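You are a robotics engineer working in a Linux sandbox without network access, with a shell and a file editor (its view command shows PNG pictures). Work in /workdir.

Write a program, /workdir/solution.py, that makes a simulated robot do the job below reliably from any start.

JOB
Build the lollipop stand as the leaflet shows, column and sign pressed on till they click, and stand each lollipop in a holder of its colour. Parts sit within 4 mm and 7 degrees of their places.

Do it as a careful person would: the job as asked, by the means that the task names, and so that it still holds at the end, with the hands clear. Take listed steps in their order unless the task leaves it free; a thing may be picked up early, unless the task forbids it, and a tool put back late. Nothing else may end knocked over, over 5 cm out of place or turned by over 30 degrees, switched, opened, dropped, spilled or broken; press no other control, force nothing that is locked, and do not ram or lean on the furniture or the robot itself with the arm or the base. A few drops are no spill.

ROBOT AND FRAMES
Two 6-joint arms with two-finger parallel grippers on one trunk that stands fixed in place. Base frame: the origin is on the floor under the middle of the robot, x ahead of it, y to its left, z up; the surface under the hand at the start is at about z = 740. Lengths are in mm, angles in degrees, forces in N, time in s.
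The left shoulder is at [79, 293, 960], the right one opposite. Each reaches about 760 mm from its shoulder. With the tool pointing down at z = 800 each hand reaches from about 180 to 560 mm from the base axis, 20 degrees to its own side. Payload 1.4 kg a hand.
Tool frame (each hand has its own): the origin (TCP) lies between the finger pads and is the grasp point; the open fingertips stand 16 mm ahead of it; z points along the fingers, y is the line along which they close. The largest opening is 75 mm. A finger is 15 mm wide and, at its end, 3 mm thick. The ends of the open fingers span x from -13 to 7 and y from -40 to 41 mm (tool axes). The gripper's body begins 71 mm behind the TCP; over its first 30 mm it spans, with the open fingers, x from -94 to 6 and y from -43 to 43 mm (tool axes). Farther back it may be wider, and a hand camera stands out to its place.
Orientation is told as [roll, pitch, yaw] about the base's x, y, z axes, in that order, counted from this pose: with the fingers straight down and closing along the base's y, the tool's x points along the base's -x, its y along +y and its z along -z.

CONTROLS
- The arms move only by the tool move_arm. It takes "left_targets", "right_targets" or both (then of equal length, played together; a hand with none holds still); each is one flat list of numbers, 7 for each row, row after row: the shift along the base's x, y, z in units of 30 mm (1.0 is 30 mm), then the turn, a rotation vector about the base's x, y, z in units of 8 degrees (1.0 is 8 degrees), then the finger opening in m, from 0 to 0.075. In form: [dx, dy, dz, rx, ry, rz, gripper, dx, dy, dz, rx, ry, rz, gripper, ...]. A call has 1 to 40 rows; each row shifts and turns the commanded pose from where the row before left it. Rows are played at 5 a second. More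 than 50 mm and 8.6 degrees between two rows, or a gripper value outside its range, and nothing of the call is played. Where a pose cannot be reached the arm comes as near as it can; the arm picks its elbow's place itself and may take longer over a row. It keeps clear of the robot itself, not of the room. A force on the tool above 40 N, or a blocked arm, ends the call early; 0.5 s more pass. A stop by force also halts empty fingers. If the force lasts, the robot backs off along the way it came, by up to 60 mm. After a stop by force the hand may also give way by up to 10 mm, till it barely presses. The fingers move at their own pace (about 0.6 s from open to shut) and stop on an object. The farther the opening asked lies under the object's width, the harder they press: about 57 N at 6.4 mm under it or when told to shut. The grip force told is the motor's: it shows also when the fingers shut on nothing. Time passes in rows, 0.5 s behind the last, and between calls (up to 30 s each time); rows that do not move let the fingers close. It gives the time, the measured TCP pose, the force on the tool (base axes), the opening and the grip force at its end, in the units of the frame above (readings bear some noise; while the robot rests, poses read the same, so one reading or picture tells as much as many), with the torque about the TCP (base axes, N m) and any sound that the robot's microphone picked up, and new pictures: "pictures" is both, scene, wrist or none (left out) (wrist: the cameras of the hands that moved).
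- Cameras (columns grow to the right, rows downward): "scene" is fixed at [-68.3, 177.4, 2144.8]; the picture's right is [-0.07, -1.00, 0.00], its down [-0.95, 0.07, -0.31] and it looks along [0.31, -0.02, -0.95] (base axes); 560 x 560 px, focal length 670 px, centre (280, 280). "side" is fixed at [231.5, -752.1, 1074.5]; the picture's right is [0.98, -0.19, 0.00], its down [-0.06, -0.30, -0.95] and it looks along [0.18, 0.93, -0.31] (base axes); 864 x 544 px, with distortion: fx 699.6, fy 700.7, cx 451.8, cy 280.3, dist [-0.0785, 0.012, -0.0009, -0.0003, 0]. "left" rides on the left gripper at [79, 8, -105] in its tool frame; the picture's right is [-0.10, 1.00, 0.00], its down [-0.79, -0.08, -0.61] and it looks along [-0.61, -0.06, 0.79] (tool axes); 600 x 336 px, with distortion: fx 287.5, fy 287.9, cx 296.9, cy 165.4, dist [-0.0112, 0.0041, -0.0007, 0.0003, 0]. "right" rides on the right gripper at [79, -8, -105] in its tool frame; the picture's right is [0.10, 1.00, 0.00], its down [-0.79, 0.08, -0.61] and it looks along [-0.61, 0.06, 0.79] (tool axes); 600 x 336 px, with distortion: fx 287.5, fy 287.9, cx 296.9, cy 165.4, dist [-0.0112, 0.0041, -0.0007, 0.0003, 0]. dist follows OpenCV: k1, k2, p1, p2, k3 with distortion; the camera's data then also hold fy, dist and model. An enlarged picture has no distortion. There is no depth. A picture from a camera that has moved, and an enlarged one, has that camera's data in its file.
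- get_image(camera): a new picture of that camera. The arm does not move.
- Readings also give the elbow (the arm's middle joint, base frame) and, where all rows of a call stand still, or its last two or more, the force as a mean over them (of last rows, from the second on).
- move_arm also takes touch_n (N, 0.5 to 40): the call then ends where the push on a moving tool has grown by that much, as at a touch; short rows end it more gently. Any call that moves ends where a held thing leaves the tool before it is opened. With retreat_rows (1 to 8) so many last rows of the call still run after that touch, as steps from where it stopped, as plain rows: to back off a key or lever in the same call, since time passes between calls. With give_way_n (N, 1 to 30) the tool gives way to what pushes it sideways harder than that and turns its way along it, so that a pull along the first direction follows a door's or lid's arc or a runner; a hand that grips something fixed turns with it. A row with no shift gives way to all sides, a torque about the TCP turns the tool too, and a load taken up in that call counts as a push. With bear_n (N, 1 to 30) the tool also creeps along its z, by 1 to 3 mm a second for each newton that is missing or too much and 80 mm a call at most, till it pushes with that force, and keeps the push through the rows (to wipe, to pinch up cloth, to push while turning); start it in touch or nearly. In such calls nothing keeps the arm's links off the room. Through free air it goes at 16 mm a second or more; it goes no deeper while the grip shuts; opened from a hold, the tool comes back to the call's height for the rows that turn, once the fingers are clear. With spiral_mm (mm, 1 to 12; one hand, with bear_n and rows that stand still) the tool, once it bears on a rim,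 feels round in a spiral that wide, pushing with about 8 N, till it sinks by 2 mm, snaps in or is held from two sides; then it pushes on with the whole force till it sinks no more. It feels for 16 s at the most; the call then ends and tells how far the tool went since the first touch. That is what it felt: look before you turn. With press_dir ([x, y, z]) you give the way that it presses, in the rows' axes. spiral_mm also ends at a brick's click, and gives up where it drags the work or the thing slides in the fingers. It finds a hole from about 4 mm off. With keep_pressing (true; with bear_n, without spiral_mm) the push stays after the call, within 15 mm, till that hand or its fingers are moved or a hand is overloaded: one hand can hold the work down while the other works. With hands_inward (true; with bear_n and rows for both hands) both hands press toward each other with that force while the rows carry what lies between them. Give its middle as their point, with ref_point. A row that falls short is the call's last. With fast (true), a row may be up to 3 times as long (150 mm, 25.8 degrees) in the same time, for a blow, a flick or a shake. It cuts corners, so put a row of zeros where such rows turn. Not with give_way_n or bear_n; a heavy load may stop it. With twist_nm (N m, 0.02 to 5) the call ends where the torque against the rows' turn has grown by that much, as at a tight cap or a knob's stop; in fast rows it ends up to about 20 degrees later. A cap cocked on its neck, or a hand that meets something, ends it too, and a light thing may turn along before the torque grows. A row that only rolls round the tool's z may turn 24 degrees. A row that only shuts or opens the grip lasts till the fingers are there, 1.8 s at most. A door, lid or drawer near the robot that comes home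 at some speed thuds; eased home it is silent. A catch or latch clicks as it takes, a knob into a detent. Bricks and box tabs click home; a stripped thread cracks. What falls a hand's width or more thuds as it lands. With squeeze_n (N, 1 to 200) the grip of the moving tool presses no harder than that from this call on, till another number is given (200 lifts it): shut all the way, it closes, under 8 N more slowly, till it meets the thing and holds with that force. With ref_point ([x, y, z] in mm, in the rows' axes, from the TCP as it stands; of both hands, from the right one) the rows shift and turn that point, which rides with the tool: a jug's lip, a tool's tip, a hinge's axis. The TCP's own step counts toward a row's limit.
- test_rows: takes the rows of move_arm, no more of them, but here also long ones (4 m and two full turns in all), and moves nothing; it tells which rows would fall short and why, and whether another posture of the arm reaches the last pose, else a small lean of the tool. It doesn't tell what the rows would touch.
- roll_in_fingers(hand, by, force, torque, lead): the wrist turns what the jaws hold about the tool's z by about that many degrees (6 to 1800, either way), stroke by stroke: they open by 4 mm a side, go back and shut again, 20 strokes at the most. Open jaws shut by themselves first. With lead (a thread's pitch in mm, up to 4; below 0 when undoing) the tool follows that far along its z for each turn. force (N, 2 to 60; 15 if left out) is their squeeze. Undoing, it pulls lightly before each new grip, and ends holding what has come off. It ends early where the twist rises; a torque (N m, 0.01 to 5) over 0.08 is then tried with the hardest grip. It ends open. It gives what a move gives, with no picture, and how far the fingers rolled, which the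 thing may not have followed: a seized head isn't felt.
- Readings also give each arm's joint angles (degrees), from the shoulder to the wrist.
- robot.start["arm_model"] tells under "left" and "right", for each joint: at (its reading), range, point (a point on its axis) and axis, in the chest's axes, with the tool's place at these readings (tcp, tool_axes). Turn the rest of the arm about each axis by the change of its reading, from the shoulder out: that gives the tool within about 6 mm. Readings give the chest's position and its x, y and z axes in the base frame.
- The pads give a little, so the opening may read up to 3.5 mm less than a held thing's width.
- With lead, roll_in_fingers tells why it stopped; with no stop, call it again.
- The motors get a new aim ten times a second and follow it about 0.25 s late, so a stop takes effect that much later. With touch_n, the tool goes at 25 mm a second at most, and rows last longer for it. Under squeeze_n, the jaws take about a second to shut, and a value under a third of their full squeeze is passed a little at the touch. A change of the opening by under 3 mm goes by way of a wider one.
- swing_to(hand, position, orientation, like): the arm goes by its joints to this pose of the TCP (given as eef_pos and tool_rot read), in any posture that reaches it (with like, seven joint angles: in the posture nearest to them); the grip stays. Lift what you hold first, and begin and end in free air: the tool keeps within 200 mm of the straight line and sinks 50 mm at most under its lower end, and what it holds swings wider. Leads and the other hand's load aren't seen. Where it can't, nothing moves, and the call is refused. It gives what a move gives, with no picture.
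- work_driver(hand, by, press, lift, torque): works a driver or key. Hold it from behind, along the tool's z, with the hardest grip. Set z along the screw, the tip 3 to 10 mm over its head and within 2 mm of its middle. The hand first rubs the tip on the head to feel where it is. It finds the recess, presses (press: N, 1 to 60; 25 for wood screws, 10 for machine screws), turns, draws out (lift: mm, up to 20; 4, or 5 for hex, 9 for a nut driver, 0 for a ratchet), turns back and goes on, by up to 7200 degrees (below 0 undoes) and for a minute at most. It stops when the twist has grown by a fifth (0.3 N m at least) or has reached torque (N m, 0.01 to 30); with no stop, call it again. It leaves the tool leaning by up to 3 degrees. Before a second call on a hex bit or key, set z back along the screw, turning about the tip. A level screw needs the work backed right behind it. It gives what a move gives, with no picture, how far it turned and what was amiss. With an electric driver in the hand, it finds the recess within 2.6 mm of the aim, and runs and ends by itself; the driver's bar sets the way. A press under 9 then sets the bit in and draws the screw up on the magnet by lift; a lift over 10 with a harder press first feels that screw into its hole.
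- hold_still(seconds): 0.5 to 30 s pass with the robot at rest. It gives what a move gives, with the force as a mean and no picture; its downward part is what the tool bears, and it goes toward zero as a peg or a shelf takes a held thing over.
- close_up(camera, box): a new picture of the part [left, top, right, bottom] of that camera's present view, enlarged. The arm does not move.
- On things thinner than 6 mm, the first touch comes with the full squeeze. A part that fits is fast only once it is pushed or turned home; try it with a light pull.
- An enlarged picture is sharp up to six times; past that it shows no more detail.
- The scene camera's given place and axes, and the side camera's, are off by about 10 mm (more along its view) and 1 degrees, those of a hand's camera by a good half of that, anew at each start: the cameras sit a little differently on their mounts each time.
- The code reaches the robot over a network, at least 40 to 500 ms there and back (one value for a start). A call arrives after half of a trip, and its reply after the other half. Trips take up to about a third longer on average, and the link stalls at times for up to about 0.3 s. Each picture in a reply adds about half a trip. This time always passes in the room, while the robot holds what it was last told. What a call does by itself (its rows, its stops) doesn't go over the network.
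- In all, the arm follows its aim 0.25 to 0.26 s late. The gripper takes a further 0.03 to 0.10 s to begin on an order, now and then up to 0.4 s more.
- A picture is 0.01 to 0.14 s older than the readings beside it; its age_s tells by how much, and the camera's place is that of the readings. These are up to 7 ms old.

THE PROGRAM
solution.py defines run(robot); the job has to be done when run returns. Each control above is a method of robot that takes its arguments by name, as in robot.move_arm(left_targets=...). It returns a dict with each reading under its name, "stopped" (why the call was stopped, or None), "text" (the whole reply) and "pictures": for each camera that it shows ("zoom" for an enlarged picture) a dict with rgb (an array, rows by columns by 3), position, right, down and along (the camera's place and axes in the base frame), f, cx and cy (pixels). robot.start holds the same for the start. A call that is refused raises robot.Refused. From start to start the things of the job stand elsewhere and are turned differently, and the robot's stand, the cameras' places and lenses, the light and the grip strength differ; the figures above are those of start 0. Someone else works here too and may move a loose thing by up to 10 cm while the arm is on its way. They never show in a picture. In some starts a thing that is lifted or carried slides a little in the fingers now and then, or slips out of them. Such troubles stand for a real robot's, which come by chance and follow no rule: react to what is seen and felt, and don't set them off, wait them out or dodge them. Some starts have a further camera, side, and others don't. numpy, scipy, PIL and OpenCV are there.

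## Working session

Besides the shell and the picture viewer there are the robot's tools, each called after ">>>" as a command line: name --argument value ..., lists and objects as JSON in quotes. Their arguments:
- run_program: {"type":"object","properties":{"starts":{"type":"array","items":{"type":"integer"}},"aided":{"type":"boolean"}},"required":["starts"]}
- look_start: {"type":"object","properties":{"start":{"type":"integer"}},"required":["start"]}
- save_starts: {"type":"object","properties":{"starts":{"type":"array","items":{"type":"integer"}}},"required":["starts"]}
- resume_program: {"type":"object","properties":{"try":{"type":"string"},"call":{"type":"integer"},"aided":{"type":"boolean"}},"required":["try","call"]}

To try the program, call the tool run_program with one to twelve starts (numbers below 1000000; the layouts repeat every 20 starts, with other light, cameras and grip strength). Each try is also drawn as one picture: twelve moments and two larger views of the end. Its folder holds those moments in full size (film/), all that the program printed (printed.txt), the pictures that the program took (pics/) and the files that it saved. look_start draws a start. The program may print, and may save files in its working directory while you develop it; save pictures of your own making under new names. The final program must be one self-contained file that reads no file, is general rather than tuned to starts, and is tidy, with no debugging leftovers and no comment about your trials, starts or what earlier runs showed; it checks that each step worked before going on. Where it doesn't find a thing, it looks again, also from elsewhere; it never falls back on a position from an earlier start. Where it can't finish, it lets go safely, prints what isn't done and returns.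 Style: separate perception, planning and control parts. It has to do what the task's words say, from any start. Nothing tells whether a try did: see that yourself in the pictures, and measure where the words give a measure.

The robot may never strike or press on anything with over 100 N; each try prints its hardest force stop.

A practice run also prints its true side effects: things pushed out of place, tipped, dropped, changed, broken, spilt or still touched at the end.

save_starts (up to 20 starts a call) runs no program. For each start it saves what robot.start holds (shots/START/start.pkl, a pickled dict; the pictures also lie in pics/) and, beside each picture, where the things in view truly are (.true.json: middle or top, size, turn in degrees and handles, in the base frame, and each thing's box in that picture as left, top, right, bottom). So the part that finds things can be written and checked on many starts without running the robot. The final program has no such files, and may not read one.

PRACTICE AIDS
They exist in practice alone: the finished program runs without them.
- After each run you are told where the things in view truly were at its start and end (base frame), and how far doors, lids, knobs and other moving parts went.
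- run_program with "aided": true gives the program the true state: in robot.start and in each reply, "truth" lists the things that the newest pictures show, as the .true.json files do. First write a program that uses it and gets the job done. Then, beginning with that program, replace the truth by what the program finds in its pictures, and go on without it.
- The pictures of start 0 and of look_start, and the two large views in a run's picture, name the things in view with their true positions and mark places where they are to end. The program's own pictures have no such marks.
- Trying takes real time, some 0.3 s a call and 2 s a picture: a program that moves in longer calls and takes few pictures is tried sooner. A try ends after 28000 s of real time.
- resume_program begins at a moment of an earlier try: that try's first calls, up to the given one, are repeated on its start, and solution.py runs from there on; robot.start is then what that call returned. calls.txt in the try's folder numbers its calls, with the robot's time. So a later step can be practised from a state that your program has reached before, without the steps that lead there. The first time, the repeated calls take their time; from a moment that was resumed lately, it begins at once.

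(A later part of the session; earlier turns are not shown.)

View /workdir/view/a.png

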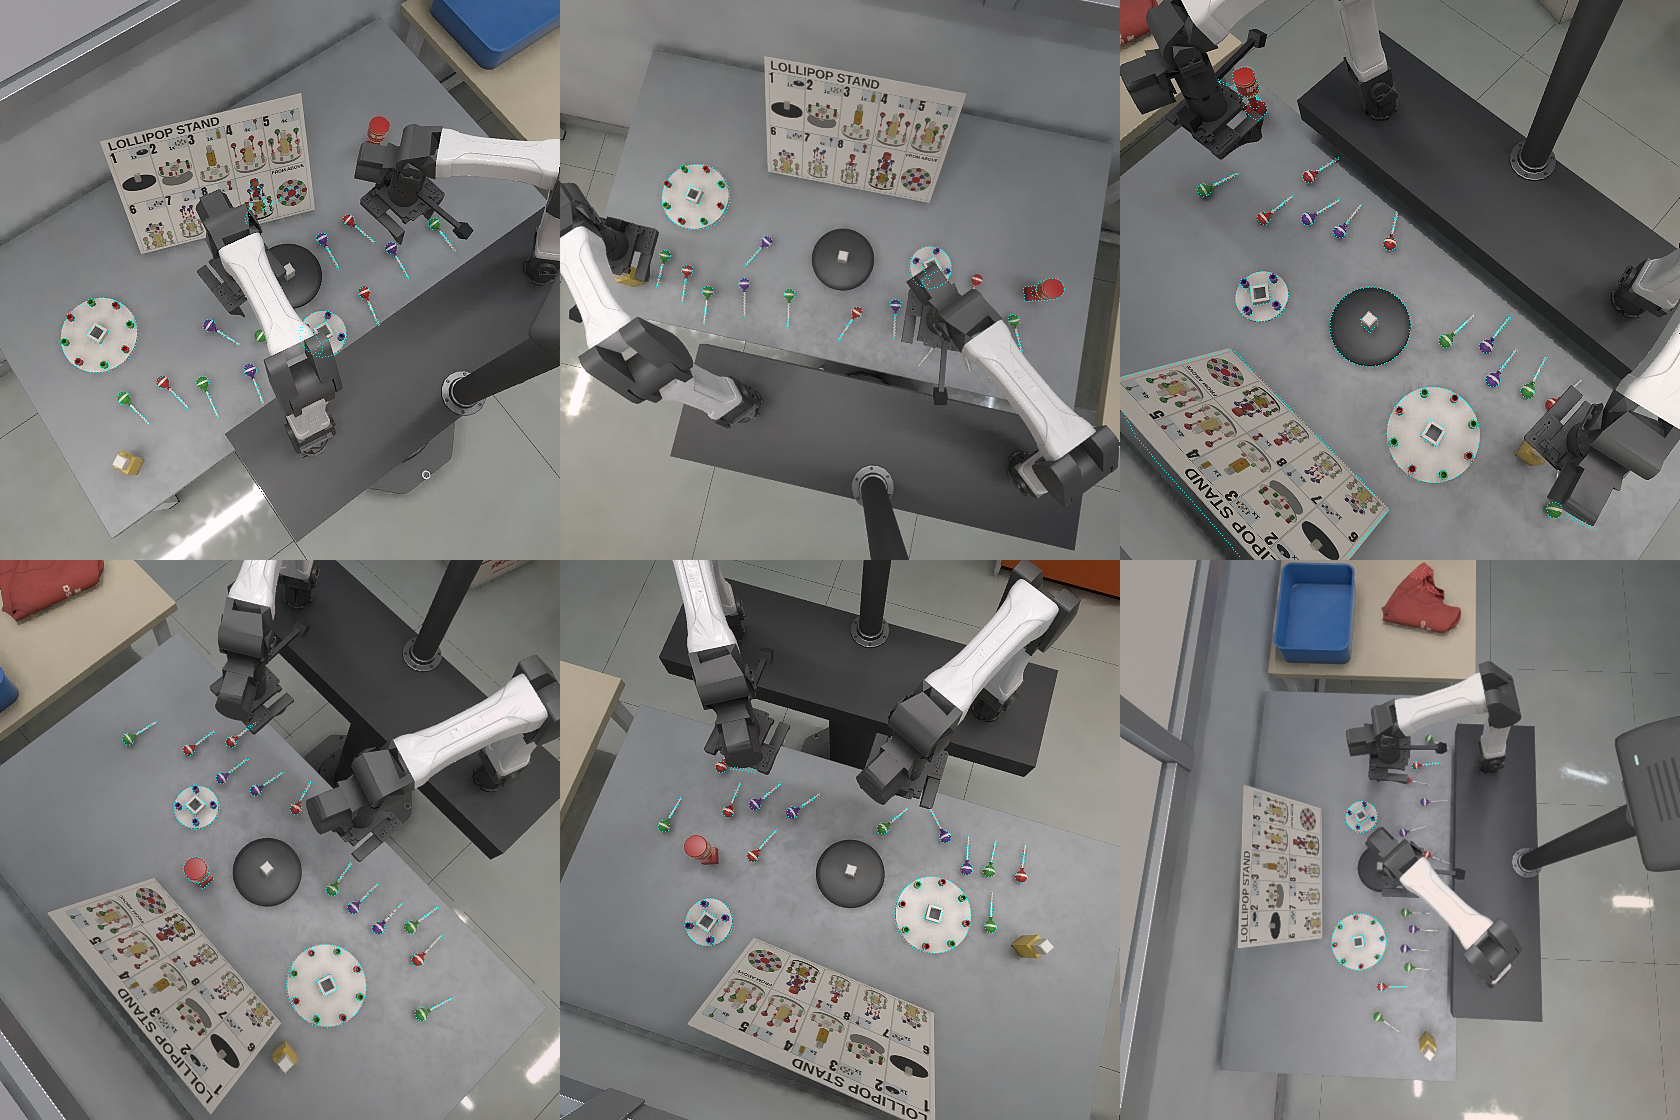

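```bash
cd /workdir; ls -la . dev dev/parts dev/x runs; cat dev/build.sh; cat dev/dv.py
```

```text
.:
total 44
drwxr-xr-x  8 agent agent 4096 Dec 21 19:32 .
drwxr-xr-x 22 root  root  4096 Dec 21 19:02 ..
drwxr-xr-x  4 agent agent 4096 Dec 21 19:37 dev
drwxr-xr-x  2 agent agent 4096 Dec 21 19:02 pics
drwxr-xr-x  6 agent agent 4096 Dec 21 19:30 runs
drwxr-xr-x 22 agent agent 4096 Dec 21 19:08 shots
-rw-r--r--  1 agent agent 5750 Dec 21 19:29 solution.py
drwxr-xr-x  3 agent agent 4096 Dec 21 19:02 start0
drwxr-xr-x  2 agent agent 4096 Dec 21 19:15 view

dev:
total 21532
drwxr-xr-x 4 agent agent     4096 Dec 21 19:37 .
drwxr-xr-x 8 agent agent     4096 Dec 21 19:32 ..
-rw-r--r-- 1 agent agent     3858 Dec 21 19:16 base0.py
-rwxr-xr-x 1 agent agent      201 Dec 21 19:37 build.sh
-rw-r--r-- 1 agent agent 21956608 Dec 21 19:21 cal1.pkl
-rw-r--r-- 1 agent agent      969 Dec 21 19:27 cal1x.pkl
-rw-r--r-- 1 agent agent     1641 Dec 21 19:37 dv.py
-rw-r--r-- 1 agent agent     7107 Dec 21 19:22 fit0.py
-rw-r--r-- 1 agent agent     1281 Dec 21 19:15 kin0.py
-rw-r--r-- 1 agent agent    35774 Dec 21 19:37 lib.py
-rw-r--r-- 1 agent agent      567 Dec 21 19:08 mont.py
drwxr-xr-x 2 agent agent     4096 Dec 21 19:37 parts
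-rw-r--r-- 1 agent agent      719 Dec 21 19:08 sum.py
drwxr-xr-x 2 agent agent     4096 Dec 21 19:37 x

dev/parts:
total 48
drwxr-xr-x 2 agent agent  4096 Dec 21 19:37 .
drwxr-xr-x 4 agent agent  4096 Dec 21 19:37 ..
-rw-r--r-- 1 agent agent 15126 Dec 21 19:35 10_geometry.py
-rw-r--r-- 1 agent agent 20648 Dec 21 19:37 20_perception.py

dev/x:
total 48
drwxr-xr-x 2 agent agent 4096 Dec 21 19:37 .
drwxr-xr-x 4 agent agent 4096 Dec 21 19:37 ..
-rw-r--r-- 1 agent agent 1052 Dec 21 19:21 a1.py
-rw-r--r-- 1 agent agent 1799 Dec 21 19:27 a2.py
-rw-r--r-- 1 agent agent 2535 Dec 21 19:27 a3.py
-rw-r--r-- 1 agent agent 1958 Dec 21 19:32 a4.py
-rw-r--r-- 1 agent agent  915 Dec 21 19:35 bar.py
-rw-r--r-- 1 agent agent 1540 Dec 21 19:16 e1.py
-rw-r--r-- 1 agent agent 1928 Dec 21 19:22 e2.py
-rw-r--r-- 1 agent agent 1892 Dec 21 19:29 e3.py
-rw-r--r-- 1 agent agent 1181 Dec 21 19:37 t1.py
-rw-r--r-- 1 agent agent  358 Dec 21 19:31 v.py

runs:
total 24
drwxr-xr-x 6 agent agent 4096 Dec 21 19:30 .
drwxr-xr-x 8 agent agent 4096 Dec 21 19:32 ..
drwxr-xr-x 4 agent agent 4096 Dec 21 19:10 002_start0
drwxr-xr-x 4 agent agent 4096 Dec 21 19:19 003_start0
drwxr-xr-x 4 agent agent 4096 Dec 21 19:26 004_start0
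drwxr-xr-x 4 agent agent 4096 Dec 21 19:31 005_start0
#!/bin/bash
# usage: build.sh [extra.py]  -> solution.py ; always refreshes dev/lib.py
cd /workdir; cat dev/parts/*.py > dev/lib.py
if [ "$1" = lib ]; then exit 0; fi
cat dev/lib.py "$@" > solution.py
import sys,pickle,json,time,glob; sys.path.insert(0,'/workdir/dev')
from lib import *
np.set_printoptions(precision=2,suppress=True,linewidth=200)
KIND={'cherry lollipop':'red','apple lollipop':'green','grape lollipop':'purple','large stand tier':'large tier','small stand tier':'small tier','stand column':'column','stand sign':'sign'}
def true_things(T):
    out=[]
    for t in T:
        k=KIND[t['name']];c=np.array(t['centre'])
        if k in LOLLIPOPS:
            h=t['yaw']+90;th=Thing(k,resting_pose(k,c[:2]+33.7*np.array([np.cos(np.radians(h)),np.sin(np.radians(h))]),h,740))
        else: th=Thing(k,resting_pose(k,c,t['yaw'],740))
        th.box=t.get('box');out.append(th)
    return out
def draw(view,things,k=1,im=None,col=(0,255,255),others=()):
    if im is None: im=cv2.resize(np.clip(view.image,0,255).astype(np.uint8),None,fx=k,fy=k,interpolation=cv2.INTER_CUBIC)
    for t in things:
        for s in t.solids:
            if s.colour is None and t.kind in LOLLIPOPS: continue
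            sh=s.shown;s.shown=None
            P,_=visible_outline(t,s,view,[o for o in [*things,*others] if o is not t],3/k);s.shown=sh
            for p in view.pixels(apply(t.pose,P)):
                x,y=np.round((p+.5)*k-.5).astype(int);im[y,x]=col
    return im
def mont(ims,cols,name='/workdir/view/a.png',scale=1):
    h=max(i.shape[0] for i in ims);w=max(i.shape[1] for i in ims);n=-(-len(ims)//cols);M=np.zeros((n*h,cols*w,3),np.uint8)
    for k,i in enumerate(ims): M[k//cols*h:k//cols*h+i.shape[0],k%cols*w:k%cols*w+i.shape[1]]=i
    cv2.imwrite(name,cv2.resize(M,None,fx=scale,fy=scale,interpolation=cv2.INTER_AREA)[...,::-1])
```

```bash
cd /workdir; cat dev/parts/10_geometry.py
```

```text
"""Build the lollipop stand in the order of the leaflet.

The file has five parts: geometry and models, perception, planning, control, and the job.
Lengths are in mm and angles in degrees. A pose is a 4 x 4 matrix in the base frame, and
poses and joint angles are true ones (as calibrated by the hand cameras) unless called "read".
"""
import itertools

import cv2
import numpy as np
from scipy.ndimage import gaussian_filter1d, maximum_filter
from scipy.spatial import ConvexHull
from scipy.spatial.transform import Rotation

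SIDES = ("left", "right")


class Setback(Exception):
    """A step did not go as planned; the job looks again and repeats it."""


# ======================================================================================
# Geometry and models
# ======================================================================================

def rotation(vector):
    return Rotation.from_rotvec(vector, degrees=True).as_matrix()


def rotation_vector(matrix):
    return Rotation.from_matrix(matrix).as_rotvec(degrees=True)


def pose(matrix=None, position=(0, 0, 0)):
    result = np.eye(4)
    if matrix is not None:
        result[:3, :3] = matrix
    result[:3, 3] = position
    return result


def shift(*position):
    return pose(None, position)


def turn(axis, angle):
    """Pose (or array of poses) turned about the axis "x", "y" or "z"."""
    i, j = {"x": (1, 2), "y": (2, 0), "z": (0, 1)}[axis]
    angle = np.radians(angle)
    result = np.tile(np.eye(4), np.shape(angle) + (1, 1))
    result[..., i, i] = result[..., j, j] = np.cos(angle)
    result[..., j, i] = np.sin(angle)
    result[..., i, j] = -np.sin(angle)
    return result


def inverse(poses):
    return np.linalg.inv(poses)


def apply(poses, points):
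    """Points (3 or n x 3) taken through one pose, or n x 3 points through many poses."""
    moved = np.asarray(points, float) @ np.swapaxes(poses[..., :3, :3], -1, -2)
    return moved + (poses[:3, 3] if poses.ndim == 2 else poses[..., None, :3, 3])


def nudged(start, change):
    """A pose shifted by change[:3] and turned by change[3:], both in its own axes."""
    return start @ pose(rotation(change[3:6]), change[:3])


def difference(start, end):
    """The change that nudges start into end."""
    between = inverse(start) @ end
    return np.r_[between[:3, 3], rotation_vector(between[:3, :3])]


def unit(vectors):
    return vectors / np.linalg.norm(vectors, axis=-1, keepdims=True)


def bearing(vector):
    return np.degrees(np.arctan2(vector[1], vector[0]))


def angle_between(a, b):
    return np.degrees(np.arccos(np.clip(unit(np.asarray(a)) @ unit(np.asarray(b)), -1, 1)))


def wrapped(angle, period=360):
    return (angle + period / 2) % period - period / 2


def swung(start, axis):
    """The pose turned the shortest way, about its origin, till its z lies along axis."""
    normal = np.cross(start[:3, 2], axis)
    size = np.linalg.norm(normal)
    swing = normal / size * angle_between(start[:3, 2], axis) if size > 1e-9 else np.zeros(3)
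    return pose(rotation(swing) @ start[:3, :3], start[:3, 3])


UP = np.array([0.0, 0.0, 1.0])
TOOL_DOWN = pose(np.diag([-1.0, 1.0, -1.0]))


def tool_pose(position, azimuth=0.0, tilt=0.0):
    """The tool pointing down, then tilted to point toward the azimuth."""
    return shift(*position) @ turn("z", azimuth) @ turn("y", -tilt) @ TOOL_DOWN


# ---- The arms ------------------------------------------------------------------------

class Kinematics:
    """One arm. Its joints are yaw, three pitches, wrist yaw and roll; at zero it points ahead."""

    AXES = "zyyyzx"
    LINKS = ((0, 0, 0), (20, 0, 0), (0, 0, 264), (245, 0, 60), (74, 0, 0), (0, 0, 0))
    TOOL = pose([[0, 0, 1], [0, 1, 0], [-1, 0, 0]], (166.3, 0, -44))
    MASSES = ((1, (0, 0, 132), 1.5), (2, (122, 0, 40), 1.0), (3, (50, 0, 10), 0.5),
              (4, (10, 0, 0), 0.4), (5, (80, 0, 0), 0.7))
    HIGH = np.array([148, 118, 85, 88, 88, 118.0])
    LOW = -np.array([148, 88, 88, 88, 88, 118.0])

    def __init__(self, side):
        self.outward = 1 if side == "left" else -1
        self.root = np.array([60, 300 * self.outward, 960.0])

    def frames(self, joints):
        """Frames of the six joints and of the tool, for one posture or many."""
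        joints = np.asarray(joints, float)
        frames, frame = [], shift(*self.root)
        for k, (axis, link) in enumerate(zip(self.AXES, self.LINKS)):
            frame = frame @ shift(*link) @ turn(axis, joints[..., k])
            frames.append(frame)
        return frames + [frame @ self.TOOL]

    def forward(self, joints):
        return self.frames(joints)[-1]

    def solve(self, poses):
        """Joint angles for tool poses, and by how many degrees they keep within the arm's range."""
        flange = poses @ inverse(self.TOOL)
        wrist = flange[..., :3, 3] - self.root
        yaw = np.degrees(np.arctan2(wrist[..., 1], wrist[..., 0]))
        axes = turn("z", -yaw) @ flange
        pitch = np.arctan2(-axes[..., 2, 0], axes[..., 0, 0])
        wrist_yaw = np.degrees(np.arcsin(np.clip(axes[..., 1, 0], -1, 1)))
        roll = np.degrees(np.arctan2(-axes[..., 1, 2], axes[..., 1, 1]))
        out = np.hypot(wrist[..., 0], wrist[..., 1]) - 20 - 74 * np.cos(pitch)
        up = wrist[..., 2] + 74 * np.sin(pitch)
        upper, fore, reach = 264, np.hypot(245, 60), np.hypot(out, up)
        cosine = (upper ** 2 + reach ** 2 - fore ** 2) / (2 * upper * reach)
        lift = np.arctan2(up, out) + np.arccos(np.clip(cosine, -1, 1))
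        slope = np.arctan2(up - upper * np.sin(lift), out - upper * np.cos(lift))
        shoulder = 90 - np.degrees(lift)
        forearm = np.degrees(np.arctan2(60, 245) - slope)
        joints = np.stack([yaw, shoulder, forearm - shoulder, np.degrees(pitch) - forearm,
                           wrist_yaw, roll], axis=-1)
        room = np.minimum(joints - self.LOW, self.HIGH - joints).min(axis=-1)
        return joints, np.minimum(room, (upper + fore - 3 - reach) / 2)

    def joint_lines(self, joints):
        """Direction of each joint's axis, and a point on it."""
        frames = self.frames(joints)
        directions = [frame[:3, "xyz".index(axis)] for frame, axis in zip(frames, self.AXES)]
        return np.array(directions), np.array([frame[:3, 3] for frame in frames[:6]])

    def gravity_torques(self, joints):
        frames = self.frames(joints)
        torques = np.zeros(np.shape(joints))
        for link, centre, mass in self.MASSES:
            place = (frames[link] @ np.r_[centre, 1.0])[..., :3]
            for k in range(1, link + 1):
                moment = np.cross(place - frames[k][..., :3, 3], [0, 0, -0.00981 * mass])
                torques[..., k] += (moment * frames[k][..., :3, "xyz".index(self.AXES[k])]).sum(-1)
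        return torques


# ---- Shapes --------------------------------------------------------------------------

class Solid:
    """A convex piece of a thing: its corners, bounding planes and colour.

    shown(points, eye), if given, tells which outline points are crisp in a picture.
    """

    def __init__(self, points, colour=None, coarse=None, shown=None):
        self.points = np.asarray(points, float)
        self.colour = colour
        self.shown = shown
        hull = ConvexHull(self.points if coarse is None else coarse)
        self.planes = np.unique(hull.equations.round(3), axis=0)
        self.centre = (self.points.min(0) + self.points.max(0)) / 2
        self.radius = np.linalg.norm(self.points - self.centre, axis=1).max()

    def distance(self, points):
        """A lower bound on how far points lie outside; negative inside."""
        return (points @ self.planes[:, :3].T + self.planes[:, 3]).max(axis=-1)

    def hides(self, points, eye):
        """Whether the solid lies between each point and the eye."""
        rays = eye - points
        lengths = np.linalg.norm(rays, axis=1)
        heights = points @ self.planes[:, :3].T + self.planes[:, 3]
        rates = (rays / lengths[:, None]) @ self.planes[:, :3].T
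        crossings = -heights / np.where(np.abs(rates) < 1e-9, 1e-9, rates)
        enter = np.where(rates < -1e-9, crossings, 1.0).max(axis=1)
        leave = np.where(rates >= -1e-9, crossings, np.inf).min(axis=1)
        return np.maximum(enter, 1.0) < np.minimum(leave, lengths)


def rings(profile, corners, centre=(0, 0), phase=0):
    angles = np.radians(phase + np.arange(corners) * 360 / corners)
    return np.array([[centre[0] + r * np.cos(a), centre[1] + r * np.sin(a), z]
                     for r, z in profile for a in angles])


def round_solid(profile, colour, centre=(0, 0), corners=48, shown=None):
    """A solid of revolution from (radius, height) pairs."""
    stride = max(1, len(profile) // 7)
    coarse = rings(profile[:-1:stride] + profile[-1:], 16, centre)
    return Solid(rings(profile, corners, centre), colour, coarse, shown)


def square_solid(profile, colour):
    """A square solid from (half width, height) pairs."""
    return Solid(rings([(half * np.sqrt(2), z) for half, z in profile], 4, phase=45), colour)


def box_solid(xs, ys, zs):
    return Solid(list(itertools.product(xs, ys, zs)))


def disc_profile(radius, bottom, top, fillet):
    angles = np.radians([0, 30, 60, 90])
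    return [(radius, bottom)] + [(radius - fillet * (1 - np.cos(a)), top - fillet * (1 - np.sin(a)))
                                 for a in angles]


def post_solid(bottom):
    top = bottom + POST_HEIGHT
    return square_solid([(11, bottom), (11, top - 3.3), (8.8, top)], "white")


def far_rim(points, eye):
    return (points[:, :2] * (eye[:2] - points[:, :2])).sum(axis=1) < 0


def tier_solids(radius, holders):
    solids = [round_solid(disc_profile(radius, 0, TIER_DISC, 2.2), "white", corners=96, shown=far_rim),
              square_solid([(17, TIER_DISC), (17, TIER_HEIGHT)], "white")]
    return solids + [round_solid([(7.55, TIER_DISC), (7.55, TIER_HEIGHT)], colour, centre, 32)
                     for colour, centre in holders]


def lollipop_solids(colour):
    """The origin is the middle of the ball, and the stick points along -z."""
    latitudes = np.radians(np.arange(-87, 88, 6))
    ball = [(WRAPPER_RADIUS * np.cos(a), WRAPPER_RADIUS * np.sin(a)) for a in latitudes]
    stick = [(STICK_RADIUS - 0.7, -STICK_REACH), (STICK_RADIUS, 0.7 - STICK_REACH), (STICK_RADIUS, -12)]
    return [round_solid(ball, colour, shown=lambda points, eye: points[:, 2] > -3),
            round_solid(stick, "white", corners=16, shown=lambda points, eye: points[:, 2] < -27),
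            round_solid([(4, -22), (9, -9)], None, corners=16)]


def ring_of_holders(radius, colours):
    return [(colour, (radius * np.cos(np.pi * k / 4), radius * np.sin(np.pi * k / 4)))
            for k, colour in enumerate(colours * 4) if colour]


TABLE_HEIGHT = 740.0
BASE_HEIGHT, POST_HEIGHT, COLUMN_BODY = 16.0, 42.0, 90.0
TIER_DISC, TIER_HEIGHT = 6.0, 24.0
BALL_RADIUS, WRAPPER_RADIUS, STICK_RADIUS, STICK_REACH = 12.5, 13.1, 2.25, 80.5
LOLLIPOPS = ("red", "green", "purple")
PARTS = ("large tier", "column", "small tier", "sign")
HOLDERS = {"large tier": ring_of_holders(73, ["red", "green"]),
           "small tier": ring_of_holders(40, [None, "purple"])}
SEAT_HEIGHTS = {"large tier": BASE_HEIGHT,
                "column": BASE_HEIGHT + TIER_HEIGHT,
                "small tier": BASE_HEIGHT + TIER_HEIGHT + COLUMN_BODY,
                "sign": BASE_HEIGHT + 2 * TIER_HEIGHT + COLUMN_BODY}
SOLIDS = {
    "base": [round_solid(disc_profile(78, 0, BASE_HEIGHT, 3), "dark", corners=96), post_solid(BASE_HEIGHT)],
    "large tier": tier_solids(85, HOLDERS["large tier"]),
    "small tier": tier_solids(52, HOLDERS["small tier"]),
    "column": [square_solid([(17, 0), (17, COLUMN_BODY)], "yellow"), post_solid(COLUMN_BODY)],
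    "sign": [square_solid([(17, 0), (17, 25)], "red"),
             round_solid([(9, 25), (9, 84)], "red", corners=32),
             round_solid(disc_profile(23, 84, 124, 2.2), "printed")],
    **{colour: lollipop_solids(colour) for colour in LOLLIPOPS},
}


class Thing:
    """A thing of some kind (a key of SOLIDS) at a pose."""

    def __init__(self, kind, place, solids=None, doubt=0.0):
        self.kind = kind
        self.pose = place
        self.solids = solids or SOLIDS[kind]
        self.doubt = doubt

    @property
    def position(self):
        return self.pose[:3, 3]

    @property
    def middle(self):
        return apply(self.pose, (0, 0, 62) if self.kind in ("column", "sign") else (0, 0, 0))

    def hides(self, points, eye, skip=None):
        back = inverse(self.pose)
        points, eye = apply(back, points), apply(back, eye)
        hidden = np.zeros(len(points), bool)
        rays = unit(eye - points)
        for solid in self.solids:
            near = np.linalg.norm(np.cross(solid.centre - points, rays), axis=1) < solid.radius
            if solid is not skip and near.any():
                hidden[near] |= solid.hides(points[near], eye)
        return hidden

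    def distance(self, points, radii, within):
        """How far spheres keep off the thing; distances over `within` are not told apart."""
        points = apply(inverse(self.pose), points)
        result = np.full(len(points), float(within))
        for solid in self.solids:
            near = np.linalg.norm(points - solid.centre, axis=1) - radii < solid.radius + within
            if near.any():
                result[near] = np.minimum(result[near], solid.distance(points[near]) - radii[near])
        return result


def finger_thickness(z):
    return np.interp(z, [-52, -14, 16], [22, 8, 3])


def finger_solid(outline):
    """A piece of the finger on the +y side, its pad at y = 0, from (x, z) corners."""
    return Solid([(x, y, z) for x, z in outline for y in (0, finger_thickness(z))])


FINGER = [finger_solid([(6.5, 16), (-5, 16), (-36, -14), (6.5, -14)]),
          finger_solid([(6.5, -14), (-36, -14), (-48, -26), (-48, -57), (6.5, -57)]),
          finger_solid([(-48, -26), (-92, -46), (-92, -57), (-48, -57)])]
PALM = [box_solid((-94, 7), (-43, 43), (-88, -57))]
FINGERTIP = np.array([5.5, 1.5, 15.5])


def hand_things(tool, opening):
    """The fingers and the palm, as things that can hide others from a camera."""
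    mirror = pose(np.diag([1.0, -1.0, 1.0]))
    finger = shift(0, opening / 2, 0)
    return [Thing("finger", tool @ finger, FINGER), Thing("finger", tool @ mirror @ finger, FINGER),
            Thing("palm", tool, PALM)]


def resting_pose(kind, xy, heading, table, lying=False):
    """A thing at rest on the table; a lying one has its top toward the heading."""
    place = shift(xy[0], xy[1], table) @ turn("z", heading)
    if kind in LOLLIPOPS:
        slope = np.degrees(np.arcsin((BALL_RADIUS - STICK_RADIUS) / STICK_REACH))
        return place @ shift(0, 0, BALL_RADIUS) @ turn("y", 90 - slope)
    if lying:
        slope = 4.1 if kind == "sign" else 0.0
        return place @ shift(-62, 0, 17) @ turn("y", 90 - slope)
    return place


def is_lying(thing):
    return thing.pose[2, 2] < 0.7


def heading_of(thing):
    return bearing(thing.pose[:3, 2] if is_lying(thing) else thing.pose[:3, 0])
```

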